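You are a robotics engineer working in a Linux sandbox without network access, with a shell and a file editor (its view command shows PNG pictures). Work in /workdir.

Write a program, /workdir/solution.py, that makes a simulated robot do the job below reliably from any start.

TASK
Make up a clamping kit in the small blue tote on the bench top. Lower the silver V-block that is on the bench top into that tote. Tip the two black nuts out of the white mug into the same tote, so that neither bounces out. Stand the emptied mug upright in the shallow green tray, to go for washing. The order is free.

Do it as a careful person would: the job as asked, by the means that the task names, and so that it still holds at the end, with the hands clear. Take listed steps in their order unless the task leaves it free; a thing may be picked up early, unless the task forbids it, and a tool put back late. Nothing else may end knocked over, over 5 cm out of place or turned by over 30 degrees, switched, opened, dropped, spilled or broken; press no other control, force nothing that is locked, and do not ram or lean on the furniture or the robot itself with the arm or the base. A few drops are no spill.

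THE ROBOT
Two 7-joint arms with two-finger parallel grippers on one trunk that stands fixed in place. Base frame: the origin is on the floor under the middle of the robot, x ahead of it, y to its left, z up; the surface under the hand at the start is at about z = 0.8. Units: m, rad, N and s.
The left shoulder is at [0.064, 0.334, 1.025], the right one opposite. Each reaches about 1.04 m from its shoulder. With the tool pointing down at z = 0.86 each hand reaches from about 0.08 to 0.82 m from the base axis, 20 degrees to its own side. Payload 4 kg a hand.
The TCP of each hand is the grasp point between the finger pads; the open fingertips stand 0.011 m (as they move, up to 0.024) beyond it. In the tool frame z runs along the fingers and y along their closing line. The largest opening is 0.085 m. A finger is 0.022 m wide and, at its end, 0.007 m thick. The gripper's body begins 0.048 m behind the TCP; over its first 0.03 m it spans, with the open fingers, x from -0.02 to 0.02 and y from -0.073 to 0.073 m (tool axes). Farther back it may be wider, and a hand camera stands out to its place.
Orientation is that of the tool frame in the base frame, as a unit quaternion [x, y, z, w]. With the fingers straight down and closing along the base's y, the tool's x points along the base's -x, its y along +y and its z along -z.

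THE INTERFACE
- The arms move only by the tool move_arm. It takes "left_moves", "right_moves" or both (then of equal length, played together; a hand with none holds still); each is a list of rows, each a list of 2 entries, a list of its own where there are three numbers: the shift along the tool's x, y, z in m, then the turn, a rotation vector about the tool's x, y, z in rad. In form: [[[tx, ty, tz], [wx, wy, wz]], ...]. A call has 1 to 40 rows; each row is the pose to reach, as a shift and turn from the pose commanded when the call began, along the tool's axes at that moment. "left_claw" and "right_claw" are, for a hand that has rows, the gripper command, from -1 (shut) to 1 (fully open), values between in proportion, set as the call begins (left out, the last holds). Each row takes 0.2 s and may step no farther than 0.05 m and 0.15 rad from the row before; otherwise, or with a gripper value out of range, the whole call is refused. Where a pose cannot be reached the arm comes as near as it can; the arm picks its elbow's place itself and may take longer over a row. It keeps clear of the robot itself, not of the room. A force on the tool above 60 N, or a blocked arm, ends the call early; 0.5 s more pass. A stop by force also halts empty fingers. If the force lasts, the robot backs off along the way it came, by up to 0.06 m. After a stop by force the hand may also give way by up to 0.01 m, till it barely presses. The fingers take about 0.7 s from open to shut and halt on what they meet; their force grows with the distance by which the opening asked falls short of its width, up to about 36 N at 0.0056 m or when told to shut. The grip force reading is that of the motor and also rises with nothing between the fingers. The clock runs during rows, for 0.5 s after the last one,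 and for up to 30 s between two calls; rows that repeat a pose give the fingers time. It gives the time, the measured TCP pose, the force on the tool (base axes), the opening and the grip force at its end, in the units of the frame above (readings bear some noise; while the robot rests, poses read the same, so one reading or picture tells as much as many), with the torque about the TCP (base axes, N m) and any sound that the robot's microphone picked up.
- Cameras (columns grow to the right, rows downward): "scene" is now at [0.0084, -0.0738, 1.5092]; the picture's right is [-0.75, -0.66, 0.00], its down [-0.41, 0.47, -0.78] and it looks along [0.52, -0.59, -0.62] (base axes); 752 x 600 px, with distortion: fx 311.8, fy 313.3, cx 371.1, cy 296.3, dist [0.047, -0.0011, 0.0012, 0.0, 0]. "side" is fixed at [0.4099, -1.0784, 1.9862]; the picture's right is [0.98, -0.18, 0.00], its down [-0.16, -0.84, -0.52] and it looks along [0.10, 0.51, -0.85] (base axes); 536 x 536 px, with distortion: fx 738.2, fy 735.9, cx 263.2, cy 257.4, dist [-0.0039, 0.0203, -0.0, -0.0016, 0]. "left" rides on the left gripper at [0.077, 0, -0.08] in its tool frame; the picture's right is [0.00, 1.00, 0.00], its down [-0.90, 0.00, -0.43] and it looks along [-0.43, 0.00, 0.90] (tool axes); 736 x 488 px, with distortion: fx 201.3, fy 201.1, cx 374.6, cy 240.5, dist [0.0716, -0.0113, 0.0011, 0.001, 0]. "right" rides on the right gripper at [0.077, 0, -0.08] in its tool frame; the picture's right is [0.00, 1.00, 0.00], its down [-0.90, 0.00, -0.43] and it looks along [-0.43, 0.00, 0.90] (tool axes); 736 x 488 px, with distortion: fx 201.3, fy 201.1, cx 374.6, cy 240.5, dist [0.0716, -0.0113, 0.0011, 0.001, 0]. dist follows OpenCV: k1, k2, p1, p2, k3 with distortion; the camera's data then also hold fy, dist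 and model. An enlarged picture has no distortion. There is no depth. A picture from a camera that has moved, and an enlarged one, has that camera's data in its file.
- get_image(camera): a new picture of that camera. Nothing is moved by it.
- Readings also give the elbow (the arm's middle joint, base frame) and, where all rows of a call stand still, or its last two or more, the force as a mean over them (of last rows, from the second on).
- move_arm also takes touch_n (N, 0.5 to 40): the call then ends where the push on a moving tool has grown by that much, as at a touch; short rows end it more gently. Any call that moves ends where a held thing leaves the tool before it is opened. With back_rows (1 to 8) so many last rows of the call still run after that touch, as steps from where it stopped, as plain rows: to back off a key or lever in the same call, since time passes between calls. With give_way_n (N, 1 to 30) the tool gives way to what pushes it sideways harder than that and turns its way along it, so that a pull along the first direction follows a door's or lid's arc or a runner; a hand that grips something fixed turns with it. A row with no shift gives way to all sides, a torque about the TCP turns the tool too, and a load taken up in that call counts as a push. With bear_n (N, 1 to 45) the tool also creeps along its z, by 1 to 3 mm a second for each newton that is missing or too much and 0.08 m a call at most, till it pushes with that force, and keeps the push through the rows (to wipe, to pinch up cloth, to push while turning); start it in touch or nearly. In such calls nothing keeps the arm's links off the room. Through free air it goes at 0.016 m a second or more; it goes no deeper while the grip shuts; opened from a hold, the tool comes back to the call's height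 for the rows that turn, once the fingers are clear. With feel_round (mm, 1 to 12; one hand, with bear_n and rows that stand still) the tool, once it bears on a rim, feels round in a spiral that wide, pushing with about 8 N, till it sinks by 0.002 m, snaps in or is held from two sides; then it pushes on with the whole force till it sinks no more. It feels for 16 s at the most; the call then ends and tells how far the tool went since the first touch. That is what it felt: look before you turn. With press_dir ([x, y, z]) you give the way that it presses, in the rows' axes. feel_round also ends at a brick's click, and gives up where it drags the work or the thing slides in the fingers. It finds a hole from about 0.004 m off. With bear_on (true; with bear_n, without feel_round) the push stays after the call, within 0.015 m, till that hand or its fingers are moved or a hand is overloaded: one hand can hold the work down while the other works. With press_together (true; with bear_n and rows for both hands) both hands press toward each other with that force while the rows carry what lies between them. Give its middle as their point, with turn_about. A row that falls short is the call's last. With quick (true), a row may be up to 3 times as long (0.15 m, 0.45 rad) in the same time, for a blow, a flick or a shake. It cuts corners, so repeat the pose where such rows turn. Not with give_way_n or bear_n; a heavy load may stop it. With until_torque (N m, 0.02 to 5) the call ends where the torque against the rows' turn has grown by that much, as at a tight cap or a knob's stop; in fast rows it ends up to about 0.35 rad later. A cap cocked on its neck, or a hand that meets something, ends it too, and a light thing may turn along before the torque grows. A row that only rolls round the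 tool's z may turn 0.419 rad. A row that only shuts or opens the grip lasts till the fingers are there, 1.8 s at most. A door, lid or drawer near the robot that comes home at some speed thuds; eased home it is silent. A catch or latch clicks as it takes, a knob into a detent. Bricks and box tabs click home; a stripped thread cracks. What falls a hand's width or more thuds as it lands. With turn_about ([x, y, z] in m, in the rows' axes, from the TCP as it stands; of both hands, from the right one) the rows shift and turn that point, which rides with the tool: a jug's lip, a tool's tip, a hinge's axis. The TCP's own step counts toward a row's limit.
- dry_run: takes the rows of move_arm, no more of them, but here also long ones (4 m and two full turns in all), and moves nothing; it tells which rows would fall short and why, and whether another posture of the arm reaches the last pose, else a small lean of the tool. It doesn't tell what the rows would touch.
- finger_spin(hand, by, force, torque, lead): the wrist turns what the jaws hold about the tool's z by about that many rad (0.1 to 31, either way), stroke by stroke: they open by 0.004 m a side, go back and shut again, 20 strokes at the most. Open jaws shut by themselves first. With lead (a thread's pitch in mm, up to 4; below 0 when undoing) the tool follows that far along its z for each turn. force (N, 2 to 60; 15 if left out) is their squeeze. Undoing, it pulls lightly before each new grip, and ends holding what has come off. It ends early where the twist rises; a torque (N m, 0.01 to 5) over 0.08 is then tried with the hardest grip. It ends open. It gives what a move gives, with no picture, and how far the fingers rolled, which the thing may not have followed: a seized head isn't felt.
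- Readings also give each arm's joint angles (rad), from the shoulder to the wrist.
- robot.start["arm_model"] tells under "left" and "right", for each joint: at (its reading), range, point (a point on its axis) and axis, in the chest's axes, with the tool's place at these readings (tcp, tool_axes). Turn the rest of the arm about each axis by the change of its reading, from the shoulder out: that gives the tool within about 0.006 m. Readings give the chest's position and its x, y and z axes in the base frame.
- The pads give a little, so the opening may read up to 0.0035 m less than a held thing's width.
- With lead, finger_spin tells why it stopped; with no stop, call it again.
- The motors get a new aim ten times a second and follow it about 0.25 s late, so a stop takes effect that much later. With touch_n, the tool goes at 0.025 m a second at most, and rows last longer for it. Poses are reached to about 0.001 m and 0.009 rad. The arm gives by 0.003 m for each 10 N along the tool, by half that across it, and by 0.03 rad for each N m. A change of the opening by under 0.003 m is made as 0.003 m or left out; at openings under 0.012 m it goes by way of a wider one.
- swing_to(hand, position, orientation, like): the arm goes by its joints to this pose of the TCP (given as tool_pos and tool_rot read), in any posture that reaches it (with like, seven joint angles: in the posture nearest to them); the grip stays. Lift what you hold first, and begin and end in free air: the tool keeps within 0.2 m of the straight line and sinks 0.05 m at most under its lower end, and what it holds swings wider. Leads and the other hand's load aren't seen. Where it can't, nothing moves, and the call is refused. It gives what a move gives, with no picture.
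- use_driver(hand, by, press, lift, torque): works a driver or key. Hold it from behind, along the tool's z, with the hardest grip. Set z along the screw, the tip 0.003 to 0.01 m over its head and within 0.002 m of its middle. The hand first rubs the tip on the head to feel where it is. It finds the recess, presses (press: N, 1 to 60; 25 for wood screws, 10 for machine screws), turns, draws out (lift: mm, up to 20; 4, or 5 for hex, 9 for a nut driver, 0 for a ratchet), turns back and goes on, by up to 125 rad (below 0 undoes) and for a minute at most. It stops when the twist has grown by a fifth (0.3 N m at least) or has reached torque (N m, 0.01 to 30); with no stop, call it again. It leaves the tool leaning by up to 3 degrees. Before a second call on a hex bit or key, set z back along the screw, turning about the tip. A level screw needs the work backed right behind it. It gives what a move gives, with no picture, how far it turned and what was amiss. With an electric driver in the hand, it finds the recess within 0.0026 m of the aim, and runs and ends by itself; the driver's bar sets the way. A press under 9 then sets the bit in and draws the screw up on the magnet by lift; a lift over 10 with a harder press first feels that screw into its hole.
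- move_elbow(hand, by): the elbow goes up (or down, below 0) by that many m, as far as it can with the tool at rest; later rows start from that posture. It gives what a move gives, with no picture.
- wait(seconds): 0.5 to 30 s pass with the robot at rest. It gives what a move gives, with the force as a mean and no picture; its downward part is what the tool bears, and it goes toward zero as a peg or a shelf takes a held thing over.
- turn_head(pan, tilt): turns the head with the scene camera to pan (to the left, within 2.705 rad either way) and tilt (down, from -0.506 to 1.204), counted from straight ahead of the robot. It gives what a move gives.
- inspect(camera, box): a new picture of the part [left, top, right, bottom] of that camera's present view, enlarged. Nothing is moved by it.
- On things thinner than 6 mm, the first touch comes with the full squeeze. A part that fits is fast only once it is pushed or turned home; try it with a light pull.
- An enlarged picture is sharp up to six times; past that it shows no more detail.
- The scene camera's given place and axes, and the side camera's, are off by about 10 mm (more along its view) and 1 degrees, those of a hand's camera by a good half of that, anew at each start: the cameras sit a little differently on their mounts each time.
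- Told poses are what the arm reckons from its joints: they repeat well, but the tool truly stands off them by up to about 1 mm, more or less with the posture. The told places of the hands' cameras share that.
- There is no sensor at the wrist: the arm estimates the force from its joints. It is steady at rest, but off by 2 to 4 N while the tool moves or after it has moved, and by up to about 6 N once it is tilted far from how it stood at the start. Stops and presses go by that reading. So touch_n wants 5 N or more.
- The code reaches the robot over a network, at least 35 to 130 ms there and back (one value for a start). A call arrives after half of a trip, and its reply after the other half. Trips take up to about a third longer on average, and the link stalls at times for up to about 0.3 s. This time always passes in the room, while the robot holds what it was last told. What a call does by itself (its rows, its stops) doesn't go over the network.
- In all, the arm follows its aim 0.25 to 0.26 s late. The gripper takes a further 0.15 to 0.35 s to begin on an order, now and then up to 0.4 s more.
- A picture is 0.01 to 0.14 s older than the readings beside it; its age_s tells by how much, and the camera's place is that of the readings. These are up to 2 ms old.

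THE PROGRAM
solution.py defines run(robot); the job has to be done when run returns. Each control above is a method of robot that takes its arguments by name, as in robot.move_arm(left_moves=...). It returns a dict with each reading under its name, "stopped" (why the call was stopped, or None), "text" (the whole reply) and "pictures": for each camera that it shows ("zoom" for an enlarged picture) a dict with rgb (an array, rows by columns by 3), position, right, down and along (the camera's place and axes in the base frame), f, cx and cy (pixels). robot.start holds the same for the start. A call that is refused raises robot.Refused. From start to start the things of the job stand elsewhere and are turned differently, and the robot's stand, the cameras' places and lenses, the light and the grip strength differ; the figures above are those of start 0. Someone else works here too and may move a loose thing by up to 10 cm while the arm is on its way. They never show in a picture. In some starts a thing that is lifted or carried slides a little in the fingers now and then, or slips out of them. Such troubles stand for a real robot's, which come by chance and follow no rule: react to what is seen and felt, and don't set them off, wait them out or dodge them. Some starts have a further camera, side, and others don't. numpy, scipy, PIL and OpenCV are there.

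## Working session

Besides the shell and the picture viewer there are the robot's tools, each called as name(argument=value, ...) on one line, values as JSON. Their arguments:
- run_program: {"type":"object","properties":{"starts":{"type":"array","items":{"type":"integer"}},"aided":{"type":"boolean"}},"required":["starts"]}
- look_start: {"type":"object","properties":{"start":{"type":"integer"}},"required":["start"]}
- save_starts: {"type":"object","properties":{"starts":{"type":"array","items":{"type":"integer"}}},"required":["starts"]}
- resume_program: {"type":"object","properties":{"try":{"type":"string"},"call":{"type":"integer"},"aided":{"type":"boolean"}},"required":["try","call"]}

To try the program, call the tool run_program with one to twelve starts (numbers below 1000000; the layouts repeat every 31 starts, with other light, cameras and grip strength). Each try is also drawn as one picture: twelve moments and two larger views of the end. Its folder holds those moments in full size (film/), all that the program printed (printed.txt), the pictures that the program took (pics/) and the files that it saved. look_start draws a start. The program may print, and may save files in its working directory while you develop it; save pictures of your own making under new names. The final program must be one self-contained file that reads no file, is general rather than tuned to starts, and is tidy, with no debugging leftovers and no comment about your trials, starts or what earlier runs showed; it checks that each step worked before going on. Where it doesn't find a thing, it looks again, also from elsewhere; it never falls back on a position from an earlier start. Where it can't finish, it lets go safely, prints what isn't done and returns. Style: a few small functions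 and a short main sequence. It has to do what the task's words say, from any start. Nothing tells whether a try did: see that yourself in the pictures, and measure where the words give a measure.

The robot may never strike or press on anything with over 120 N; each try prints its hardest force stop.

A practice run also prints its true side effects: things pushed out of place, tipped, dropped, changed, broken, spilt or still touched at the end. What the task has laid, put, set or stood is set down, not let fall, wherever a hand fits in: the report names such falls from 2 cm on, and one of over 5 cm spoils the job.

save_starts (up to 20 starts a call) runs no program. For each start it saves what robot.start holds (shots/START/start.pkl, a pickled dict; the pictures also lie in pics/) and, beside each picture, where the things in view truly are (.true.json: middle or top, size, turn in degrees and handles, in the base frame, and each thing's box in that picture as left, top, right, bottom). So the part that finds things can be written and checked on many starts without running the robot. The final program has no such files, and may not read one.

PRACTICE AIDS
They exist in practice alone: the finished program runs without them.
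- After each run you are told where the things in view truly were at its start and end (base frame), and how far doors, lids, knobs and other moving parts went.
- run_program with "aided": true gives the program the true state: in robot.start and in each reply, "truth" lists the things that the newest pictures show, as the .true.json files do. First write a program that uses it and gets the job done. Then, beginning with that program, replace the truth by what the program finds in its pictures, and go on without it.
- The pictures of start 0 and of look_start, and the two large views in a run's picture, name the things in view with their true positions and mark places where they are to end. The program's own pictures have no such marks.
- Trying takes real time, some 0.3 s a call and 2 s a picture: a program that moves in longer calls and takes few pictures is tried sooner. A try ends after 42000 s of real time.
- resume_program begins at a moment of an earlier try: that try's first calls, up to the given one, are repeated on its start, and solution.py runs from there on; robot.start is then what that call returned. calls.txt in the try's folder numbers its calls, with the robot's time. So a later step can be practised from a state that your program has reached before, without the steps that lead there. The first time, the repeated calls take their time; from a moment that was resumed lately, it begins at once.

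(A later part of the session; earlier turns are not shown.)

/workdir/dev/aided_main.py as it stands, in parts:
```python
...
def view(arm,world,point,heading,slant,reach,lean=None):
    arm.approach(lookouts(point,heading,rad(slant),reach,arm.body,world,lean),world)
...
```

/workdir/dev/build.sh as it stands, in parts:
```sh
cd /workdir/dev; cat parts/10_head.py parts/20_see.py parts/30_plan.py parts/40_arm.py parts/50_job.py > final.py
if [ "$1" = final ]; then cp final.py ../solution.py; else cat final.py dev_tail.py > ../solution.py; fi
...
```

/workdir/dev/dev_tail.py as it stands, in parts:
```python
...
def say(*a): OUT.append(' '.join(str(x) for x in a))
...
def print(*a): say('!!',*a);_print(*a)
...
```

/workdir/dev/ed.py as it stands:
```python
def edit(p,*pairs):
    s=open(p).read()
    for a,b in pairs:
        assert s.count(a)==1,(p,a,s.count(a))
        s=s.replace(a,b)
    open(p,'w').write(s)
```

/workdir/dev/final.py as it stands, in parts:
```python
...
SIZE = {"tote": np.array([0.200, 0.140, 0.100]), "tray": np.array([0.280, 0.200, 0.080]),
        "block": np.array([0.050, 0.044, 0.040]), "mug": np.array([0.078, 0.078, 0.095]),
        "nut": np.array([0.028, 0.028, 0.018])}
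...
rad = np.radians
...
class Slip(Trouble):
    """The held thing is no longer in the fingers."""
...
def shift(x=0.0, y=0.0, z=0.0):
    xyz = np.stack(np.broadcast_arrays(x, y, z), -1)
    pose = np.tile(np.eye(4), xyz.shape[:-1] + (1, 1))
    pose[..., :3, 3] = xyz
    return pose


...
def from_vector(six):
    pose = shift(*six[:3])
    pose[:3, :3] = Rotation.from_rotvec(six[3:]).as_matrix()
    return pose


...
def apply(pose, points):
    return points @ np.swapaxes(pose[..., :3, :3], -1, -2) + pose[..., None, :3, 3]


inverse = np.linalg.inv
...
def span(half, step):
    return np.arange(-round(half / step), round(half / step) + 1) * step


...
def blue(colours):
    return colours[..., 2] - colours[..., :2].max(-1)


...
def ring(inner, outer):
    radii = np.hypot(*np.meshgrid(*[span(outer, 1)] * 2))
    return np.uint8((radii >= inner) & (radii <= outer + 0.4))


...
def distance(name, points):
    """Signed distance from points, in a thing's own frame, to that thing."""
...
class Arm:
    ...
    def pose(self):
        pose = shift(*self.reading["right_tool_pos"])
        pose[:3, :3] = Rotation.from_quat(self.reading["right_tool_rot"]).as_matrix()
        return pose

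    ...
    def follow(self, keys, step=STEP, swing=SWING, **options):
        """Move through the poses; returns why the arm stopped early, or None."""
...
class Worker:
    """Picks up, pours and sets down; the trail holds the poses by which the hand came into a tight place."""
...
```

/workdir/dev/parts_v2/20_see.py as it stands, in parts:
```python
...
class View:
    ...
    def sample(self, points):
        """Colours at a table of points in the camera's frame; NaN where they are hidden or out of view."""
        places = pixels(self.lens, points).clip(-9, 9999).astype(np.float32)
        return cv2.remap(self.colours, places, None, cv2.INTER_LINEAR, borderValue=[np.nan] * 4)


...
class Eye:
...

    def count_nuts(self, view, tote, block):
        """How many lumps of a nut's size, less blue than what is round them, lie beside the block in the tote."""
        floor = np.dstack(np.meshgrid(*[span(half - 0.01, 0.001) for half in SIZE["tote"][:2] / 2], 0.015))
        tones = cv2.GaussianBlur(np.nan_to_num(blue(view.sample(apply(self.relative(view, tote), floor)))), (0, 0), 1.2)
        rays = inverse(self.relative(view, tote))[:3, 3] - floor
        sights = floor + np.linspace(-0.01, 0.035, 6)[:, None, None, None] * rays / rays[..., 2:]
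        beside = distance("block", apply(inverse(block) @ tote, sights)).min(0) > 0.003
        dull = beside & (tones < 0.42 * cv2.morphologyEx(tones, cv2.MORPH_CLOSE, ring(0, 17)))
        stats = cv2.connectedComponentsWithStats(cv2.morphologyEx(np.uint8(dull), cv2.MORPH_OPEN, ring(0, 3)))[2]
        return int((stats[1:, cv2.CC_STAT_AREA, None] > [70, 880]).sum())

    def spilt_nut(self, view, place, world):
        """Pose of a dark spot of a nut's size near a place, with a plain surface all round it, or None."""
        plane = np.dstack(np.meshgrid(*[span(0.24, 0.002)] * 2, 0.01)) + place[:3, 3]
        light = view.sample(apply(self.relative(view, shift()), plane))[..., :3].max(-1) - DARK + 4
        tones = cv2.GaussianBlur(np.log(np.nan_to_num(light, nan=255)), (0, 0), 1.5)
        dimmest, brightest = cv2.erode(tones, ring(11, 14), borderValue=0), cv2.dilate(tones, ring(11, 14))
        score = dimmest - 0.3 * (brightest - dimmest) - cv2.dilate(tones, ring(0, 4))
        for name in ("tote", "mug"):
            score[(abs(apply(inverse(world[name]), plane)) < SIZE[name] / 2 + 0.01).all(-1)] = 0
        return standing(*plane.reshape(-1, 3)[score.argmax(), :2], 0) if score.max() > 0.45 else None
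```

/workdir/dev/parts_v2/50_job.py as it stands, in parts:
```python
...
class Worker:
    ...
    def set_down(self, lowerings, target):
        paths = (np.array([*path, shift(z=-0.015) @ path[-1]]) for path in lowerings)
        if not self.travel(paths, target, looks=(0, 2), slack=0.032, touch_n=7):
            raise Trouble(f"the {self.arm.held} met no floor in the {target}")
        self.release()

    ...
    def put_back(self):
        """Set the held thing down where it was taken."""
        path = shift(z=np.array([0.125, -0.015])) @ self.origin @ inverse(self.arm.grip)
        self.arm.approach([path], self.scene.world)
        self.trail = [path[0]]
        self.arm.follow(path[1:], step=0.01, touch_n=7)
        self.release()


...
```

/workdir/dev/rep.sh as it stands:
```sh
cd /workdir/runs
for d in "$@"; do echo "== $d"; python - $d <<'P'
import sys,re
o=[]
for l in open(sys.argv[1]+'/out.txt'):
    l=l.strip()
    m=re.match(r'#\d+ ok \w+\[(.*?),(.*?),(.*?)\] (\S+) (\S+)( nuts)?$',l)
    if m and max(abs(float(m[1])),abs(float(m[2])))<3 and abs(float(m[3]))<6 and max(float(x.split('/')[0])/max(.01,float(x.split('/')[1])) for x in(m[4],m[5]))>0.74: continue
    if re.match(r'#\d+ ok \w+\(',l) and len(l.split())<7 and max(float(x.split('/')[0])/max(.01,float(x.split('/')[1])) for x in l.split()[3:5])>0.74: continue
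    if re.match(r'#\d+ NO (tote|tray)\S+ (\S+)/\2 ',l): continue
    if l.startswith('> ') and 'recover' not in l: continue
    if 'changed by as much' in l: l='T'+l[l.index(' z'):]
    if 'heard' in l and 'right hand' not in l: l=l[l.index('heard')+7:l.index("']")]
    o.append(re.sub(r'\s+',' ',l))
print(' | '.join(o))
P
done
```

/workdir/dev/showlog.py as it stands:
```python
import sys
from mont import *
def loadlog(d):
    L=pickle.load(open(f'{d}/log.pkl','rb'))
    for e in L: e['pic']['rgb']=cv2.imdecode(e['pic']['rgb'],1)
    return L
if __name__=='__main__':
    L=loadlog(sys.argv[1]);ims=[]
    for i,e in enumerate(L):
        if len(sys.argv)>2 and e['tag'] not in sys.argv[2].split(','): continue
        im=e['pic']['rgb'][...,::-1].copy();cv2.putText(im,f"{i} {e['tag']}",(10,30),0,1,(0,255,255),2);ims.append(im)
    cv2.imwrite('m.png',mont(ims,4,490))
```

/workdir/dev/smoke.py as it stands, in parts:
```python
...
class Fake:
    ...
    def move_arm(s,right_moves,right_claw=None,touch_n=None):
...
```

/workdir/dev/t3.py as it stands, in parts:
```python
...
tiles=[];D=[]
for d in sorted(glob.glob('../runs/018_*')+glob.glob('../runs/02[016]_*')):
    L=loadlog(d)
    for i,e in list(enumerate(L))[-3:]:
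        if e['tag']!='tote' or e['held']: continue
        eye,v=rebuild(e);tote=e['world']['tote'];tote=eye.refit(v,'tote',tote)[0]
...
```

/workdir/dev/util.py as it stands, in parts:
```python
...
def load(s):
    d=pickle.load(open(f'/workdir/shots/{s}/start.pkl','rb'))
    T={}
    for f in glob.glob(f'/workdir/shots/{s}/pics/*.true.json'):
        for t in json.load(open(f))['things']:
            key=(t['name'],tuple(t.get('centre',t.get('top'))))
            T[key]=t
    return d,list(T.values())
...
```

resume_program(try="028_start92", call=42, aided=true)

```text
start 92: the program ran to its end; ended at 101 s after 17 calls; force stops 0; side effects: none; picture: runs/029_start92/film.png
truly, at the start (base frame, m): vee block middle [0.938, -0.065, 0.82], turned 165.0 degrees; small parts tote middle [0.934, -0.309, 0.85], turned 45.0 degrees; mug middle [0.735, -0.154, 0.847], turned -45.0 degrees; tee nut middle [0.733, -0.153, 0.816], turned -45.0 degrees; flange nut middle [0.711, -0.131, 0.815], turned -45.0 degrees; finished parts tote top [0.747, 0.207, 0.805], turned -20.0 degrees; die block middle [0.355, 0.084, 0.81], turned -48.0 degrees; die block middle [0.411, 0.14, 0.81], turned -43.0 degrees; die block middle [0.418, 0.021, 0.81], turned -43.0 degrees; die block middle [0.474, 0.078, 0.81], turned -42.0 degrees; die block middle [0.481, -0.042, 0.81], turned -45.0 degrees; die block middle [0.537, 0.015, 0.81], turned -44.0 degrees; die block middle [0.547, -0.107, 0.81], turned -46.0 degrees; die block middle [0.602, -0.051, 0.81], turned -41.0 degrees
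truly, at the end (base frame, m): vee block middle [0.923, -0.317, 0.825], turned 155.0 degrees; small parts tote middle [0.934, -0.31, 0.85], turned 45.0 degrees; mug middle [0.735, -0.154, 0.847], turned -45.0 degrees; tee nut middle [0.733, -0.153, 0.816], turned -45.0 degrees; flange nut middle [0.711, -0.131, 0.815], turned -45.0 degrees; finished parts tote top [0.747, 0.207, 0.805], turned -20.0 degrees; grey rag middle [1.001, -0.628, 0.807], its own corners [[0.991, -0.567, 0.801], [1.063, -0.606, 0.809], [1.089, -0.691, 0.801], [0.921, -0.656, 0.761]], 62% lying open; grinding room bench first drawer middle [0.695, -0.134, 0.671], slid to 0.0 (shut 0.0, open 0.372); die block middle [0.602, -0.051, 0.81], turned -41.0 degrees; die block middle [0.547, -0.107, 0.81], turned -46.0 degrees
truly, parts that move: grinding room bench first drawer slides from 0 (shut) to 372 (open) mm: 0 at the start, 0 to 0 on the way, 0 at the end
```

```bash
cat /workdir/runs/029_start92/out.txt | cut -c1-700
```

```text
> set_down tote t 71 cpu 1
  can way 0.04
F None miss [-0.8  0.2 -0.3] ang 0.006 F [-0.2, 0.2, -6.1] T [0.06, -0.26, -0.09] low 0.9248 gap 35 []
  can here 0.04
  #0 ok tote[-0.6,-0.0,-0.4] 0.73/0.73 0.73/0.73 
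F None miss [-0.1 -0.7  0.6] ang 0.008 F [-1.6, -0.4, -5.2] T [0.11, -0.2, -0.16] low 0.9084 gap 24 []
F None miss [-0.3  0.1  0.1] ang 0.004 F [-1.3, 0.2, -5.3] T [-0.02, -0.2, -0.07] low 0.8909 gap 10 []
  #1 ok tote[-1.1,0.3,-0.3] 0.69/0.69 0.69/0.69 
F None miss [ 0.1  0.2 -0.6] ang 0.005 F [-0.5, 1.0, -6.2] T [-0.12, -0.27, -0.16] low 0.8731 gap 3 []
F None miss [-0.2 -0.7 -0.4] ang 0.005 F [-0.2, -1.0, -5.7] T [0.38, -0.21, -0.1] low 0.8561 gap 9 []
F None miss [-0.6 -0.3 -0.2] ang 0.005 F [-1.6, -0.3, -5.9] T [0.06, -0.27, -0.04] low 0.8391 gap 12 []
F None miss [-0.3  0.1 -3.6] ang 0.010 F [-2.3, 0.1, -4.8] T [0.14, -0.36, -0.02] low 0.8185 gap 6 []
F None miss [0.5 0.  0.3] ang 0.004 F [-0.2, 0.7, -6.1] T [-0.03, -0.19, -0.2] low 0.8053 gap 3 []
    . 2 (right hand): the force on the tool changed by as much as  [] w 0.0441 F [-1.1, 0.3, -4.6] z 0.851
F stopped in row 2 (right hand): the force miss [0.5 0.7 9.3] ang 0.010 F [-1.1, 0.3, -4.6] T [0.09, -0.15, -0.17] low 0.7995 gap -0 []
  end az-23 lean31 roll-2 touch foot 0.8148 gap -0
F None miss [-0.2 -0.5 -0.1] ang 0.005 F [-0.4, 1.1, -2.5] T [-0.08, -0.4, -0.28] low 0.0000 gap 64 []
clock: 101.3
left_tool_pos: [0.2699, 0.36, 1.2]
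left_tool_rot: [1.0, 0.001, 0.001, -0.001]
left_ft_force: [1.2, 0.0, 0.2]
left_ft_torque: [-0.15, 0.11, 0.05]
left_width: 0.0851
left_finger_force: 0.1
left_joint angles: [-0.056, -0.227, 0.061, 1.559, 0.016, 1.808, 0.119]
left_elbow: [-0.035, 0.33, 1.4348]
right_tool_pos: [0.8822, -0.2983, 0.9831]
right_tool_rot: [0.939, -0.219, 0.263, 0.039]
right_ft_force: [-0.4, 1.1, -2.5]
right_ft_torque: [-0.08, -0.4, -0.28]
right_width: 0.0566
right_finger_force: 0.0
right_joint angles: [-2.838, -1.197, -1.745, 0.435, -1.131, 1.312, -0.318]
right_elbow: [0.4321, -0.2001, 1.1719]
right joints allow a turn about the tool's z of: [2.618, -3.316]
chest position: [0.0, 0.0, 1.0248]
chest axes: [[1.0, 0.0, 0.0], [0.0, 1.0, 0.0], [0.0, 0.0, 1.0]]
head pan, tilt: [0.093, 0.827] [[-3.05, 3.05], [-2.2, 2.2], [-3.05, 3.05], [0.03, 2.53], [-3.05, 3.05], [-2.04, 2.04], [-3.05, 3.05]]
END t 101.3 cpu 10 pics 2
```

```bash
cd /workdir/dev; sed -i "s#glob.glob('../runs/02\[016\]_\*')#glob.glob('../runs/02[01678]_*')+glob.glob('../runs/03*')#; s#list(enumerate(L))\[-3:\]#list(enumerate(L))#; s#if e\['tag'\]!='tote' or e\['held'\]: continue#if e['tag']!='tote' or e['held'] or 'block' not in e['world'] or i<len(L)-(40 if '87' in d else 3) or e['pic']['f']<202 or (i>34 and '87' in d): continue#" t3.py; python t3.py; cat > t4.py <<'E'
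from pics import *
D=pickle.load(open('totes.pkl','rb'));N=[[p for p in d[3] if abs(p[0])<.1 and abs(p[1])<.07] for d in D]
def count(t,ref,beside,th,op,m1):
    m=np.uint8(beside&(t<th*ref));m[:m1]=m[-m1:]=0;m[:,:m1]=m[:,-m1:]=0
    _,lab,st,cen=cv2.connectedComponentsWithStats(cv2.morphologyEx(m,cv2.MORPH_OPEN,ring(0,op)));return st[1:,4],cen[1:]
def score(a,cen,n,amin,big):
    fp=sum(ai>amin and min([99]+[np.hypot(p[0]*1e3+105-c[0],p[1]*1e3+75-c[1]) for p in n])>22 for ai,c in zip(a,cen))
    k=int((a>amin).sum()+(a>big).sum())
    return fp==0 and (k==len(n) or k>len(n)==2)
R=[]
for mode,k,pad in itertools.product(('lin','logBR','mix'),(17,21),(0,1)):
    Tn=[np.nan_to_num(d[2],nan=50) for d in D];Tn=[blue(c) if mode=='lin' else np.log(c[...,2]/c[...,0]) if mode=='logBR' else blue(c)/np.sqrt(c[...,2]) for c in Tn];Tn=[cv2.GaussianBlur(t,(0,0),1.2) for t in Tn]
    Rf=[cv2.morphologyEx(t,cv2.MORPH_CLOSE,ring(0,k),**(dict(borderValue=1e3) if 0 else {})) if not pad else np.maximum(cv2.morphologyEx(t,cv2.MORPH_CLOSE,ring(0,k)),np.percentile(t[15:-15,15:-15],15)) for t in Tn]
    for th,op,m1 in itertools.product(np.arange(.3,.76,.05),(2,3,4),(12,15,17)):
        res=[count(t,r,d[4],th,op,m1) for t,r,d in zip(Tn,Rf,D)]
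        for amin,big in itertools.product((60,100,140),(750,880)):
            R.append((sum(score(*r,n,amin,big) for r,n in zip(res,N)),mode,k,pad,round(float(th),2),op,m1,amin,big))
R.sort(reverse=True);print(len(D))
for r in R[:16]: print(r)
E
timeout 550 python t4.py
```

```text
40
40
(np.int64(39), 'mix', 21, 1, 0.65, 4, 17, 140, 880)
(np.int64(39), 'mix', 21, 1, 0.65, 4, 17, 140, 750)
(np.int64(39), 'mix', 21, 1, 0.6, 4, 17, 140, 880)
(np.int64(39), 'mix', 21, 1, 0.6, 4, 17, 140, 750)
(np.int64(39), 'mix', 21, 1, 0.6, 4, 17, 100, 880)
(np.int64(39), 'mix', 21, 1, 0.6, 4, 17, 100, 750)
(np.int64(39), 'mix', 21, 1, 0.6, 4, 17, 60, 880)
(np.int64(39), 'mix', 21, 1, 0.6, 4, 17, 60, 750)
(np.int64(39), 'mix', 21, 1, 0.6, 4, 15, 140, 880)
(np.int64(39), 'mix', 21, 1, 0.6, 4, 15, 140, 750)
(np.int64(39), 'mix', 21, 1, 0.6, 4, 15, 100, 880)
(np.int64(39), 'mix', 21, 1, 0.6, 4, 15, 100, 750)
(np.int64(39), 'mix', 21, 1, 0.6, 3, 17, 140, 880)
(np.int64(39), 'mix', 21, 1, 0.6, 3, 17, 140, 750)
(np.int64(39), 'mix', 21, 1, 0.6, 3, 17, 100, 880)
(np.int64(39), 'mix', 21, 1, 0.6, 3, 17, 100, 750)
```

```bash
cd /workdir/dev; sed -n '1,/^R=\[\]/p' t4.py > t4b.py; cat >> t4b.py <<'E'
for pad,th in ((0,.6),(1,.6)):
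  print(pad,th)
  for d,n in zip(D,N):
    c=np.nan_to_num(d[2],nan=50);t=cv2.GaussianBlur(blue(c)/np.sqrt(c[...,2]),(0,0),1.2);r=cv2.morphologyEx(t,cv2.MORPH_CLOSE,ring(0,21))
    if pad: r=np.maximum(r,np.percentile(t[15:-15,15:-15],15))
    print(d[0][-2:],len(n),count(t,r,d[4],th,4,16)[0],end='; ')
  print()
E
python t4b.py
```

```text
0 0.6
62 2 [742 497]; 63 2 [298 204]; 63 2 [315 177]; 64 2 [567 264]; 65 2 [551 466]; 66 2 [319 797]; 67 2 [545 326]; 67 2 [559 386]; 69 2 [739 297]; 70 2 [683 887]; 71 0 []; 71 0 []; 71 0 []; 72 2 [539 382]; 73 2 [934]; 74 2 [541 820]; 75 2 [448 568]; 76 2 [866 319]; 77 2 [616 330]; 78 2 [535 278]; 79 2 [1085]; 80 2 [243 257]; 81 2 [598 608]; 83 2 [1100]; 84 2 [2158]; 71 1 [251]; 71 1 [259]; 71 1 [254]; 71 2 [638 459]; 86 2 [542 227]; 86 2 [558 339]; 87 2 [594 612]; 87 2 [510 626]; 87 2 [592 602]; 88 2 [315 786]; 89 2 [525 760]; 90 2 [531 167]; 90 2 [428 271]; 91 2 [610 718]; 92 2 [405 373]; 
1 0.6
62 2 [742 497]; 63 2 [298 204]; 63 2 [315 177]; 64 2 [567 264]; 65 2 [551 466]; 66 2 [319 797]; 67 2 [545 326]; 67 2 [559 386]; 69 2 [739 297]; 70 2 [683 887]; 71 0 []; 71 0 []; 71 0 []; 72 2 [539 382]; 73 2 [934]; 74 2 [541 820]; 75 2 [448 568]; 76 2 [866 319]; 77 2 [616 330]; 78 2 [535 278]; 79 2 [1085]; 80 2 [243 257]; 81 2 [598 608]; 83 2 [1100]; 84 2 [2158]; 71 1 [251]; 71 1 [259]; 71 1 [254]; 71 2 [638 459]; 86 2 [542 227]; 86 2 [558 339]; 87 2 [594 612]; 87 2 [510 626]; 87 2 [592 602]; 88 2 [315 786]; 89 2 [525 760]; 90 2 [531 167]; 90 2 [428 271]; 91 2 [610 718]; 92 2 [405 373]; 
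```

```bash
cd /workdir/dev; cat > e2.py <<'E'
from ed import edit
import re
s=open('parts/20_see.py').read()
a=s.index('    def count_nuts');b=s.index('    def spilt_nut')
s=s[:a]+'''    def count_nuts(self, view, tote, block):
        """How many lumps of a nut's size, less blue than what is round them, lie beside the block in the tote."""
        relative, half = self.relative(view, tote), SIZE["tote"] / 2
        floor = np.dstack(np.meshgrid(*[span(side + 0.005, 0.001) for side in half[:2]], 0.015))
        rays = inverse(relative)[:3, 3] - floor
        sights = floor + np.linspace(-0.01, 0.035, 6)[:, None, None, None] * rays / rays[..., 2:]
        beside = distance("block", apply(inverse(block) @ tote, sights)).min(0) > 0.003
        colours = np.nan_to_num(view.sample(apply(relative, floor)), nan=50)
        tones = cv2.GaussianBlur(blue(colours) / np.sqrt(colours[..., 2]), (0, 0), 1.2)
        dull = tones < 0.6 * cv2.morphologyEx(tones, cv2.MORPH_CLOSE, ring(0, 21))
        lumps = cv2.morphologyEx(np.uint8(dull & beside & (abs(floor) < half - 0.01).all(-1)), cv2.MORPH_OPEN, ring(0, 4))
        return int((cv2.connectedComponentsWithStats(lumps)[2][1:, cv2.CC_STAT_AREA, None] > [110, 900]).sum())

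'''+s[b:]
open('parts/20_see.py','w').write(s)
edit('parts/50_job.py',('shift(z=-0.015) @ path[-1]','shift(z=-0.027) @ path[-1]'),('slack=0.032','slack=0.044'),('np.array([0.125, -0.015])','np.array([0.125, -0.027])'))
E
python e2.py; sh build.sh;  python t3.py && python - <<'E'
import pickle
D=pickle.load(open('/workdir/dev/totes.pkl','rb'))
print([(d[0][-2:],sum(abs(p[0])<.1 and abs(p[1])<.07 for p in d[3]),d[5]) for d in D if sum(abs(p[0])<.1 and abs(p[1])<.07 for p in d[3])!=d[5]])
E
awk 'length>120{print FILENAME": "FNR": "length}' parts/*
```

```text
1267 ../solution.py
40
[]
parts/20_see.py: 254: 122
```

```bash
cd /workdir/dev; python - <<'E'
from ed import edit
edit('parts/20_see.py',('''        dull = tones < 0.6 * cv2.morphologyEx(tones, cv2.MORPH_CLOSE, ring(0, 21))
        lumps = cv2.morphologyEx(np.uint8(dull & beside & (abs(floor) < half - 0.01).all(-1)), cv2.MORPH_OPEN, ring(0, 4))
''','''        dull = (tones < 0.6 * cv2.morphologyEx(tones, cv2.MORPH_CLOSE, ring(0, 21))) & (abs(floor) < half - 0.01).all(-1)
        lumps = cv2.morphologyEx(np.uint8(dull & beside), cv2.MORPH_OPEN, ring(0, 4))
'''))
edit('parts/20_see.py',('''        dull = (tones < 0.6 * cv2.morphologyEx(tones, cv2.MORPH_CLOSE, ring(0, 21))) & (abs(floor) < half - 0.01).all(-1)
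        lumps = cv2.morphologyEx(np.uint8(dull & beside), cv2.MORPH_OPEN, ring(0, 4))
''','''        dull = tones < 0.6 * cv2.morphologyEx(tones, cv2.MORPH_CLOSE, ring(0, 21))
        inside = (abs(floor) < half - 0.01).all(-1)
        lumps = cv2.morphologyEx(np.uint8(dull & inside & beside), cv2.MORPH_OPEN, ring(0, 4))
'''))
E
cat > drop_hook.py <<'E'

_pour=Worker.pour;DROPPED=[]
def _drop(w):
    if DROPPED: return _pour(w)
    DROPPED.append(1);rng=np.random.default_rng(int(w.origin[0,3]*1e4))
    a=w.arm;ang=rad(rng.uniform(28,40));d=rng.uniform(0,6.28)
    c=(a.pose@a.grip)[:3,3]+[0,0,.05]
    say('DROP',np.degrees([ang,d]).round())
    a.follow([shift(*c)@from_vector(np.r_[0,0,0,ang*np.cos(d),ang*np.sin(d),0])@shift(*-c)@a.pose])
    a.reading=a.robot.move_arm(right_moves=[[[0,0,0],[0,0,0]]]*8,right_claw=1.0)
    raise Slip('dev drop')
Worker.pour=_drop
E
sh build.sh; cat final.py dev_tail.py drop_hook.py > ../solution.py
```

```text
1268 ../solution.py
```

run_program(starts=[96,98,101,104,108,113], aided=true)

```text
start 96: the program ran to its end; ended at 529 s after 334 calls; force stops 0; side effects: mug1 is still touched; picture: runs/030_start96/film.png
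truly, at the start (base frame, m): vee block middle [0.864, -0.626, 0.82], turned 151.0 degrees; small parts tote middle [0.535, -0.74, 0.85], turned -85.0 degrees; mug middle [0.48, -0.438, 0.847], turned -90.0 degrees; tee nut middle [0.48, -0.436, 0.816], turned -90.0 degrees; flange nut middle [0.48, -0.404, 0.815], turned -90.0 degrees; finished parts tote top [0.644, -0.074, 0.805], turned 92.0 degrees; die block middle [0.459, -0.002, 0.81], turned -88.0 degrees; die block middle [0.46, -0.09, 0.81], turned -88.0 degrees; die block middle [0.379, -0.001, 0.81], turned -93.0 degrees; die block middle [0.38, -0.091, 0.81], turned -89.0 degrees; die block middle [0.46, -0.179, 0.81], turned -89.0 degrees; die block middle [0.381, -0.272, 0.81], turned -91.0 degrees; die block middle [0.38, -0.179, 0.81], turned -90.0 degrees; finished parts tote middle [0.644, -0.074, 0.84], turned 92.0 degrees; die block middle [0.46, -0.271, 0.81], turned -86.0 degrees
truly, at the end (base frame, m): vee block middle [0.734, -0.533, 0.825], turned 19.0 degrees; small parts tote middle [0.535, -0.74, 0.85], turned -85.0 degrees; mug middle [0.489, -0.437, 0.973], turned -99.0 degrees; tee nut middle [0.487, -0.434, 0.941], turned -99.0 degrees; flange nut middle [0.479, -0.404, 0.941], turned -102.0 degrees; finished parts tote top [0.644, -0.074, 0.805], turned 92.0 degrees; die block middle [0.46, -0.271, 0.81], turned -86.0 degrees; die block middle [0.381, -0.272, 0.81], turned -91.0 degrees; die block middle [0.46, -0.179, 0.81], turned -89.0 degrees; die block middle [0.38, -0.179, 0.81], turned -90.0 degrees; grinding room bench first drawer middle [0.496, -0.287, 0.671], slid to 0.0 (shut 0.0, open 0.372); die block middle [0.46, -0.09, 0.81], turned -88.0 degrees; die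 block middle [0.38, -0.091, 0.81], turned -89.0 degrees; finished parts tote middle [0.644, -0.074, 0.84], turned 92.0 degrees
truly, parts that move: grinding room bench first drawer slides from 0 (shut) to 372 (open) mm: 0 at the start, 0 to 0 on the way, 0 at the end; grinding room bench second drawer slides from 0 (shut) to 372 (open) mm: 0 at the start, 0 to 0 on the way, 0 at the end
stow_block: the block slipped out of the fingers
stow_block: the block slipped out of the fingers
stow_block: the block is nowhere to be seen
stow_block: the block is nowhere to be seen
stow_block: the block is nowhere to be seen
stow_block: the block is nowhere to be seen
Not done: the V-block in the tote.
empty_and_stand_mug: dev drop
empty_and_stand_mug: the mug slipped out of the fingers
empty_and_stand_mug: found no way that the arm can reach
empty_and_stand_mug: found no way that the arm can reach
empty_and_stand_mug: found no way that the arm can reach
empty_and_stand_mug: found no way that the arm can reach
Not done: the emptied mug upright in the tray.
let_go: found no way that the arm can reach
let_go: found no way that the arm can reach
let_go: found no way that the arm can reach
28, in gather_nuts
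    worker.return_nut()
    ~~~~~~~~~~~~~~~~~^^
  File "solution.py", line 1039, in return_nut
    paths = nut_paths(self.scene.world, "mug", MUG_H + 0.012, self.arm.body)
  File "solution.py", line 611, in nut_paths
    place = world[name]
            ~~~~~^^^^^^
KeyError: 'mug'

start 98: the program ran to its end; ended at 283 s after 179 calls; force stops 0; side effects: none; picture: runs/030_start98/film.png
truly, at the start (base frame, m): vee block middle [0.687, -0.405, 0.82], turned 62.0 degrees; small parts tote middle [0.559, -0.796, 0.85], turned -57.0 degrees; mug middle [0.46, -0.397, 0.847], turned -90.0 degrees; tee nut middle [0.46, -0.395, 0.816], turned -90.0 degrees; flange nut middle [0.46, -0.363, 0.815], turned -90.0 degrees; finished parts tote top [0.7, -0.168, 0.805], turned 120.0 degrees; die block middle [0.44, -0.049, 0.81], turned -88.0 degrees; die block middle [0.44, 0.039, 0.81], turned -88.0 degrees; die block middle [0.36, -0.05, 0.81], turned -89.0 degrees; die block middle [0.44, -0.138, 0.81], turned -89.0 degrees; die block middle [0.36, 0.04, 0.81], turned -93.0 degrees; die block middle [0.36, -0.139, 0.81], turned -90.0 degrees; die block middle [0.44, -0.231, 0.81], turned -86.0 degrees; die block middle [0.361, -0.231, 0.81], turned -91.0 degrees; finished parts tote middle [0.7, -0.168, 0.84], turned 120.0 degrees
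truly, at the end (base frame, m): vee block middle [0.555, -0.798, 0.825], turned 90.0 degrees; small parts tote middle [0.564, -0.81, 0.85], turned -58.0 degrees; mug middle [0.695, -0.124, 0.852], turned 121.0 degrees; tee nut middle [0.552, -0.814, 0.843], turned 180.0 degrees; flange nut middle [0.613, -0.799, 0.817], turned 136.0 degrees; finished parts tote top [0.7, -0.168, 0.805], turned 120.0 degrees; die block middle [0.361, -0.231, 0.81], turned -91.0 degrees; die block middle [0.44, -0.231, 0.81], turned -86.0 degrees; die block middle [0.36, -0.139, 0.81], turned -90.0 degrees; die block middle [0.44, -0.138, 0.81], turned -89.0 degrees
truly, parts that move: grinding room bench first drawer slides from 0 (shut) to 372 (open) mm: 0 at the start, 0 to 0 on the way, 0 at the end; grinding room bench second drawer slides from 0 (shut) to 372 (open) mm: 0 at the start, 0 to 0 on the way, 0 at the end
empty_and_stand_mug: dev drop
empty_and_stand_mug: stopped in row 6 (right hand): the force on the tool changed by as much as was asked; the commanded pose now lies on the row's line, as far along as the tool got
empty_and_stand_mug: stopped in row 5 (right hand): the force on the tool changed by as much as was asked; the commanded pose now lies on the row's line, as far along as the tool got
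empty_and_stand_mug: it fell short

start 101: the program ran to its end; ended at 266 s after 175 calls; force stops 0; side effects: none; picture: runs/030_start101/film.png
truly, at the start (base frame, m): vee block middle [0.69, -0.704, 0.82], turned -33.0 degrees; small parts tote middle [0.34, -0.743, 0.85], turned -7.0 degrees; mug middle [0.422, -0.488, 0.847], turned -90.0 degrees; tee nut middle [0.422, -0.486, 0.816], turned -90.0 degrees; flange nut middle [0.422, -0.454, 0.815], turned -90.0 degrees; finished parts tote top [0.632, -0.256, 0.805], turned -95.0 degrees; die block middle [0.402, -0.052, 0.81], turned -88.0 degrees; die block middle [0.402, -0.14, 0.81], turned -88.0 degrees; die block middle [0.322, -0.051, 0.81], turned -93.0 degrees; die block middle [0.323, -0.141, 0.81], turned -88.0 degrees; die block middle [0.324, -0.322, 0.81], turned -91.0 degrees; die block middle [0.402, -0.321, 0.81], turned -86.0 degrees; die block middle [0.403, -0.229, 0.81], turned -89.0 degrees; die block middle [0.323, -0.229, 0.81], turned -90.0 degrees; finished parts tote middle [0.632, -0.256, 0.84], turned -95.0 degrees
truly, at the end (base frame, m): vee block middle [0.358, -0.749, 0.825], turned -65.0 degrees; small parts tote middle [0.34, -0.74, 0.85], turned -9.0 degrees; mug middle [0.649, -0.316, 0.852], turned -98.0 degrees; tee nut middle [0.292, -0.703, 0.814], turned 156.0 degrees; flange nut middle [0.268, -0.766, 0.817], turned 34.0 degrees; finished parts tote top [0.632, -0.256, 0.805], turned -95.0 degrees; die block middle [0.402, -0.321, 0.81], turned -86.0 degrees; die block middle [0.324, -0.322, 0.81], turned -91.0 degrees; die block middle [0.403, -0.229, 0.81], turned -89.0 degrees; die block middle [0.323, -0.229, 0.81],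 turned -90.0 degrees; die block middle [0.402, -0.14, 0.81], turned -88.0 degrees; die block middle [0.323, -0.141, 0.81], turned -88.0 degrees; finished parts tote middle [0.632, -0.256, 0.84], turned -95.0 degrees
truly, parts that move: grinding room bench first drawer slides from 0 (shut) to 372 (open) mm: 0 at the start, 0 to 0 on the way, 0 at the end
stow_block: the block slipped out of the fingers
empty_and_stand_mug: dev drop
empty_and_stand_mug: found no way that the arm can reach

start 104: the program ran to its end; ended at 224 s after 157 calls; force stops 0; side effects: none; picture: runs/030_start104/film.png
truly, at the start (base frame, m): vee block middle [0.753, -0.737, 0.82], turned 74.0 degrees; small parts tote middle [0.577, -0.725, 0.85], turned -122.0 degrees; mug middle [0.46, -0.441, 0.847], turned -90.0 degrees; tee nut middle [0.46, -0.439, 0.816], turned -90.0 degrees; flange nut middle [0.46, -0.407, 0.815], turned -90.0 degrees; finished parts tote top [0.67, -0.127, 0.805], turned -81.0 degrees; die block middle [0.36, -0.093, 0.81], turned -88.0 degrees; die block middle [0.36, -0.004, 0.81], turned -93.0 degrees; die block middle [0.44, -0.093, 0.81], turned -88.0 degrees; die block middle [0.44, -0.004, 0.81], turned -88.0 degrees; die block middle [0.36, -0.182, 0.81], turned -90.0 degrees; die block middle [0.44, -0.181, 0.81], turned -89.0 degrees; die block middle [0.361, -0.274, 0.81], turned -91.0 degrees; die block middle [0.44, -0.274, 0.81], turned -86.0 degrees
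truly, at the end (base frame, m): vee block middle [0.585, -0.744, 0.825], turned 55.0 degrees; small parts tote middle [0.577, -0.725, 0.85], turned -122.0 degrees; mug middle [0.699, -0.06, 0.852], turned 49.0 degrees; tee nut middle [0.548, -0.676, 0.819], turned 109.0 degrees; flange nut middle [0.653, -0.678, 0.817], turned 169.0 degrees; finished parts tote top [0.67, -0.127, 0.805], turned -81.0 degrees; die block middle [0.361, -0.274, 0.81], turned -91.0 degrees; die block middle [0.44, -0.274, 0.81], turned -86.0 degrees; die block middle [0.36, -0.182, 0.81], turned -90.0 degrees; die block middle [0.44, -0.181, 0.81], turned -89.0 degrees
truly, parts that move: grinding room bench first drawer slides from 0 (shut) to 372 (open) mm: 0 at the start, 0 to 0 on the way, 0 at the end; grinding room bench second drawer slides from 0 (shut) to 372 (open) mm: 0 at the start, 0 to 0 on the way, 0 at the end
stow_block: the block seemed to have been moved
empty_and_stand_mug: dev drop

start 108: the program ran to its end; ended at 221 s after 157 calls; force stops 0; side effects: none; picture: runs/030_start108/film.png
truly, at the start (base frame, m): vee block middle [0.76, -0.637, 0.82], turned 89.0 degrees; small parts tote middle [0.556, -0.684, 0.85], turned -84.0 degrees; mug middle [0.479, -0.438, 0.847], turned -90.0 degrees; tee nut middle [0.479, -0.436, 0.816], turned -90.0 degrees; flange nut middle [0.479, -0.404, 0.815], turned -90.0 degrees; finished parts tote top [0.712, -0.187, 0.805], turned 117.0 degrees; die block middle [0.459, -0.002, 0.81], turned -88.0 degrees; die block middle [0.459, -0.09, 0.81], turned -88.0 degrees; die block middle [0.379, -0.001, 0.81], turned -93.0 degrees; die block middle [0.379, -0.091, 0.81], turned -89.0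 degrees; die block middle [0.46, -0.179, 0.81], turned -89.0 degrees; die block middle [0.379, -0.179, 0.81], turned -90.0 degrees; die block middle [0.38, -0.272, 0.81], turned -91.0 degrees; die block middle [0.459, -0.271, 0.81], turned -86.0 degrees; finished parts tote middle [0.712, -0.187, 0.84], turned 117.0 degrees
truly, at the end (base frame, m): vee block middle [0.568, -0.705, 0.825], turned 64.0 degrees; small parts tote middle [0.556, -0.684, 0.85], turned -84.0 degrees; mug middle [0.704, -0.184, 0.852], turned 48.0 degrees; tee nut middle [0.588, -0.602, 0.817], turned 98.0 degrees; flange nut middle [0.561, -0.649, 0.813], turned 106.0 degrees; finished parts tote top [0.712, -0.187, 0.805], turned 117.0 degrees; die block middle [0.38, -0.272, 0.81], turned -91.0 degrees; die block middle [0.459, -0.271, 0.81], turned -86.0 degrees; die block middle [0.379, -0.179, 0.81], turned -90.0 degrees; die block middle [0.46, -0.179, 0.81], turned -89.0 degrees
truly, parts that move: grinding room bench first drawer slides from 0 (shut) to 372 (open) mm: 0 at the start, 0 to 0 on the way, 0 at the end; grinding room bench second drawer slides from 0 (shut) to 372 (open) mm: 0 at the start, 0 to 0 on the way, 0 at the end
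empty_and_stand_mug: dev drop
empty_and_stand_mug: the tray seemed to have been moved

start 113: the program ran to its end; ended at 253 s after 157 calls; force stops 0; side effects: none; picture: runs/030_start113/film.png
truly, at the start (base frame, m): vee block middle [1.003, -0.099, 0.82], turned 117.0 degrees; small parts tote middle [0.942, -0.284, 0.85], turned -34.0 degrees; mug middle [0.746, -0.166, 0.847], turned -45.0 degrees; tee nut middle [0.745, -0.164, 0.816], turned -45.0 degrees; flange nut middle [0.722, -0.142, 0.815], turned -45.0 degrees; finished parts tote top [0.649, 0.154, 0.805], turned 123.0 degrees; die block middle [0.366, 0.072, 0.81], turned -48.0 degrees; die block middle [0.43, 0.009, 0.81], turned -43.0 degrees; die block middle [0.424, 0.128, 0.81], turned -43.0 degrees; die block middle [0.486, 0.066, 0.81], turned -42.0 degrees; die block middle [0.493, -0.054, 0.81], turned -45.0 degrees; die block middle [0.549, 0.003, 0.81], turned -44.0 degrees; die block middle [0.559, -0.119, 0.81], turned -46.0 degrees
truly, at the end (base frame, m): vee block middle [0.959, -0.309, 0.825], turned 85.0 degrees; small parts tote middle [0.925, -0.298, 0.85], turned -37.0 degrees; mug middle [0.666, 0.17, 0.852], turned 45.0 degrees; tee nut middle [0.922, -0.34, 0.814], turned -92.0 degrees; flange nut middle [0.921, -0.269, 0.813], turned 70.0 degrees; finished parts tote top [0.649, 0.154, 0.805], turned 123.0 degrees
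truly, parts that move: grinding room bench first drawer slides from 0 (shut) to 372 (open) mm: 0 at the start, 0 to 0 on the way, 0 at the end
stow_block: it fell short
stow_block: the arm stopped: it fell short
empty_and_stand_mug: dev drop
```

```bash
cd /workdir/runs; python - <<'E'
import re
L=[l.strip() for l in open('030_start96/out.txt')]
s=' | '.join(l for l in L if not l.startswith('> locate'))
i=s.index('nowhere');print(re.sub(r'\s+',' ',s[:i])[-2300:]);j=s.index('Not done: the V');print('.....');print(re.sub(r'\s+',' ',s[j:])[:2300])
E
sh /workdir/dev/rep.sh 030_start98 030_start101 030_start113 | cut -c1-2100
```

```text
> survey t 17 cpu 0 | survey tote[-0.0,-0.7,0.4] tray[0.3,-1.1,-0.3] mug[-0.2,-1.9,-2.0] wall(0.910,-0.690,0) block[-4.0,2.0,-1.0] mount [ 4.4 -0.6 -4.1 10.1 -0.5 -2.8] | #7 ok block[-0.3,-1.5,-0.3] 1.00/1.00 1.00/1.00 | > pick block t 54 cpu 6 | #9 ok block[-0.2,-1.8,-0.3] 1.00/1.00 1.00/1.00 | #10 ok block[0.0,-2.0,-0.3] 1.00/1.00 1.00/1.00 | #11 ok block[-0.1,-1.8,-0.2] 0.94/1.00 0.94/1.00 | end az-9 lean46 roll0 gap 33 | width 0.0439 force 24.8 | > set_down tote t 74 cpu 8 | . 11 (right hand): the held thing left the tool; the commanded ['heard: thud'] w 0.0085 F [0.5, -1.2, -1.1] z 0.967 | !! stow_block: the block slipped out of the fingers | > recover t 78 cpu 9 | ~~ block moved by [-149. -34.] tilt 90 | #12 NO block[-83.8,-66.2,-63.2] 0.22/1.00 0.41/0.97 0.25/1.00 0.44/1.00 | #13 NO block[-83.8,-66.2,-63.2] 0.22/1.00 0.50/0.97 0.22/1.00 0.44/1.00 | #14 NO block[-83.8,-66.2,-63.2] 0.19/1.00 0.28/1.00 0.16/1.00 0.38/0.75 | #20 ok block[-1.0,0.8,0.6] 0.34/1.00 0.34/1.00 1.00/1.00 1.00/1.00 | > pick block t 116 cpu 13 | #22 ok block[1.2,-1.8,1.6] 0.34/1.00 0.34/1.00 0.88/1.00 0.88/1.00 | #23 ok block[-0.1,-3.8,0.6] 0.44/1.00 0.44/1.00 0.81/1.00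 0.81/1.00 | #24 NO block[-0.1,-3.8,0.6] 0.41/1.00 0.41/1.00 0.75/1.00 0.75/1.00 | end az-12 lean7 roll0 gap 53 | width 0.0392 force 24.3 | > set_down tote t 138 cpu 16 | . 3 (right hand): the held thing left the tool; the commanded ['heard: thud'] w 0.0203 F [-1.8, -1.5, 0.3] z 0.960 | !! stow_block: the block slipped out of the fingers | > recover t 140 cpu 17 | ~~ block moved by [ 19. 127.] tilt 90 | #25 NO block[-108.1,-169.2,-52.7] 0.22/1.00 0.31/1.00 0.22/1.00 0.41/0.75 | #26 NO block[-108.1,-169.2,-52.7] 0.06/1.00 0.22/1.00 0.19/1.00 0.25/1.00 | #27 NO block[-108.1,-169.2,-52.7] 0.22/1.00 0.28/1.00 0.25/1.00 0.28/1.00 | #33 NO block[4.0,1.0,5.0] 0.41/1.00 0.41/1.00 0.59/1.00 0.72/1.00 | #34 NO block[8.0,-3.0,5.0] 0.44/1.00 0.44/1.00 0.62/1.00 0.72/1.00 | #35 NO block[8.0,3.0,-7.0] 0.38/1.00 0.38/1.00 0.62/1.00 0.72/1.00 | #36 NO block[2.0,-9.0,-7.0] 0.44/1.00 0.41/1.00 0.62/1.00 0.69/1.00 | #37 NO block[6.0,-13.0,-1.0] 0.12/1.00 0.41/1.00 0.59/1.00 0.69/1.00 | #38 NO block[4.0,1.0,5.0] 0.41/1.00 0.41/1.00 0.62/1.00 0.69/1.00 | !! stow_block: the block is 
.....
Not done: the V-block in the tote. | #81 ok mug[0.2,-2.3,-2.0] 0.92/1.00 0.94/1.00 nuts | > pick mug t 332 cpu 50 | can way -0.09 | can here -0.10 | #83 ok mug[-0.0,-2.1,-2.0] 0.86/1.00 0.86/1.00 nuts | #84 ok mug[-0.1,-2.1,-2.0] 0.81/1.00 0.89/1.00 nuts | #85 ok mug[0.1,-2.4,-2.0] 0.94/1.00 0.94/1.00 nuts | end az-37 lean42 roll-0 gap 127 | width 0.0788 force 25.2 | DROP [ 30. 276.] | . ['heard: thud'] w 0.0851 F [1.0, -3.4, -0.8] z 0.989 | !! empty_and_stand_mug: dev drop | > recover t 369 cpu 65 | ~~ mug moved by [14. -2.] tilt 0 | #86 ok mug[0.3,-2.4,4.6] 0.94/1.00 0.92/1.00 nuts | > pick mug t 374 cpu 65 | can way -0.06 | can here -0.06 | #88 ok mug[-0.0,-2.4,4.6] 0.86/1.00 0.86/1.00 nuts | #89 ok mug[-0.2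,-2.0,4.6] 0.81/1.00 0.83/1.00 nuts | #90 ok mug[0.2,-2.5,0.0] 0.94/1.00 0.94/1.00 nuts | end az-37 lean42 roll0 gap 123 | width 0.0776 force 24.8 | . 8 (right hand): the held thing left the tool; the commanded [] w 0.0275 F [1.6, -3.5, 1.1] z 0.973 | !! empty_and_stand_mug: the mug slipped out of the fingers | > recover t 405 cpu 80 | ~~ mug moved by [-1. 4.] tilt 0 | #91 ok mug[0.1,-2.0,4.1] 0.92/1.00 0.94/1.00 nuts | > pick mug t 410 cpu 80 | can way -0.08 | can here -0.07 | #93 ok mug[-0.2,-1.8,4.1] 0.86/1.00 0.83/1.00 nuts | #94 ok mug[-0.3,-1.9,4.1] 0.83/1.00 0.86/1.00 nuts | #95 ok mug[-0.1,-2.1,4.1] 0.92/1.00 0.94/1.00 nuts | end az-37 lean42 roll0 gap 119 | width 0.0769 force 24.9 | > pour t 441 cpu 94 | #96 held tilt 1 depth 28 nuts 0 [ 1. -3. -1.] | cannot way -0.55 | cannot way -0.55 | cannot way -0.57 | cannot way -0.59 | cannot way -0.66 | cannot way -0.69 | cannot way -0.69 | cannot way -0.72 | cannot way -0.72 | cannot way -0.74 | cannot way -0.74 | cannot way -0.75 | !! empty_and_stand_mug: found no way that the arm can reach | > recover t 441 cpu 112 | > pour t 460 cpu 112 | #97 held tilt 1 depth 28 nuts 0 [ 1. -3. -1.] | cannot way -0.37 | cannot way -0.45 | cannot way -0.49 | cannot way -0.55 | cannot way -0.62 | cannot way -0.66 | cannot way -0.71 | cannot way -0.73 | cannot way -0.76 | cannot way -0.78 | cannot way -0.78 | cannot way -0.78 | !! empty_and_stand_mug: found no way that the arm can reach | > recover t 460 cpu 132 | > pour t 481 cpu 132 | #98 held tilt 1 depth 27 nuts 0 [ 1. -3. -3.] | cannot way -0.47 | cannot way -0.57
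== 030_start98
== 030_start101
survey tote[-0.1,0.9,-0.2] tray[-0.2,1.0,-0.3] mug[-0.6,-0.4,2.0] wall(0.870,-0.630,0) block[-2.0,2.0,-3.0] mount [ 1.7 1.6 -4.1 -12.7 13.3 -8.3] | end az-2 lean6 roll-0 gap 124 | width 0.044 force 40.3 | . 6 (right hand): the held thing left the tool; the commanded [] w 0.0335 F [1.0, -0.1, -2.6] z 0.882 | !! stow_block: the block slipped out of the fingers | > recover t 67 cpu 7 | end az-6 lean5 roll0 gap 121 | width 0.044 force 40.7 | T z 0.838 | end az-9 lean6 roll-0 touch foot 0.8051 gap 15 | end az-74 lean69 roll0 gap 15 | width 0.0772 force 40.5 | DROP [ 39. 309.] | thud | !! empty_and_stand_mug: dev drop | > recover t 138 cpu 14 | ~~ mug moved by [32. 40.] tilt 0 | end az-54 lean69 roll-0 gap 12 | width 0.0768 force 40.5 | #31 held tilt 0 depth 46 nuts 0 [-1. -1. -0.] | cannot way -0.04 | cannot way -0.04 | cannot way -0.17 | cannot way -0.18 | cannot way -0.30 | cannot way -0.33 | cannot way -0.56 | cannot way -0.59 | cannot way -0.60 | cannot way -0.61 | cannot way -0.61 | cannot way -0.62 | !! empty_and_stand_mug: found no way that the arm can reach | > recover t 164 cpu 37 | #32 held tilt 0 depth 46 nuts 0 [-0. -1. -0.] | cannot way 0.02 | cannot way -0.04 | cannot way -0.28 | cannot way -0.28 | cannot way -0.29 | cannot way -0.29 | can way -0.30 | can here -0.18 | thud, thud | end az-41 lean93 roll-48 foot 1.0153 gap 15 | ~~ tote moved by [0. 3.] tilt 0 | #35 held tilt 4 depth 50 empty 3 [ 1. -1. -0.] | #37 held tilt 36 depth 45 empty 34 [-0. 0. -0.] | T z 0.858 | end az-76 lean64 roll-0 touch foot 0.8087 gap 15 | #42 count 2 | END t 266.3 cpu 61 pics 43 elbow 0.99
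== 030_start113
survey tote[-2.7,-0.2,-0.5] tray[-1.4,-0.4,0.4] mug[-1.0,-1.2,1.0] wall(1.040,0.130,45) block[-3.0,-1.0,-3.0] mount [ 8.2 -1.2 -2.3 0.8 6.5 -1.9] | can way 0.03 | can here 0.02 | end az-3 lean52 roll2 gap 13 | width 0.05 force 23.2 | can way 0.05 | can here 0.06 | !! stow_block: it fell short | > recover t 97 cpu 20 | !! stow_block: the arm stopped: it fell short | > recover t 99 cpu 20 | ~~ tote moved by [-17. -14.] tilt 0 | T z 0.847 | end az-19 lean44 roll13 touch foot 0.8145 gap 1 | end az-9 lean69 roll-0 gap 71 | width 0.0764 force 23.3 | DROP [33. 41.] | thud | !! empty_and_stand_mug: dev drop | > recover t 157 cpu 26 | ~~ mug moved by [-26. 14.] tilt 0 | can here 0.07 | #27 ok mug[-0.3,-3.7,0.0] 0.81/1.00 0.81/1.00 nuts | end az-8 lean69 roll0 gap 58 | width 0.0764 force 23.9 | #29 held tilt 1 depth 44 nuts 0 [ 1. -1. -1.] | thud | thud | end az16 lean98 roll-49 foot 1.0285 gap 14 | #32 held tilt 1 depth 44 empty 0 [ 1. -1. -1.] | #34 held tilt 34 depth 44 empty 34 [ 1. -0. -2.] | #36 NO tray[0.4,-0.2,0.4] 0.31/0.33 0.27/0.67 | T z 0.860 | end az56 lean60 roll0 touch foot 0.8079 gap 5 | #39 count 2 | END t 252.7 cpu 49 pics 40 elbow 1.08Traceback (most recent call last):
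  File "<stdin>", line 10, in <module>
ValueError: substring not found
```

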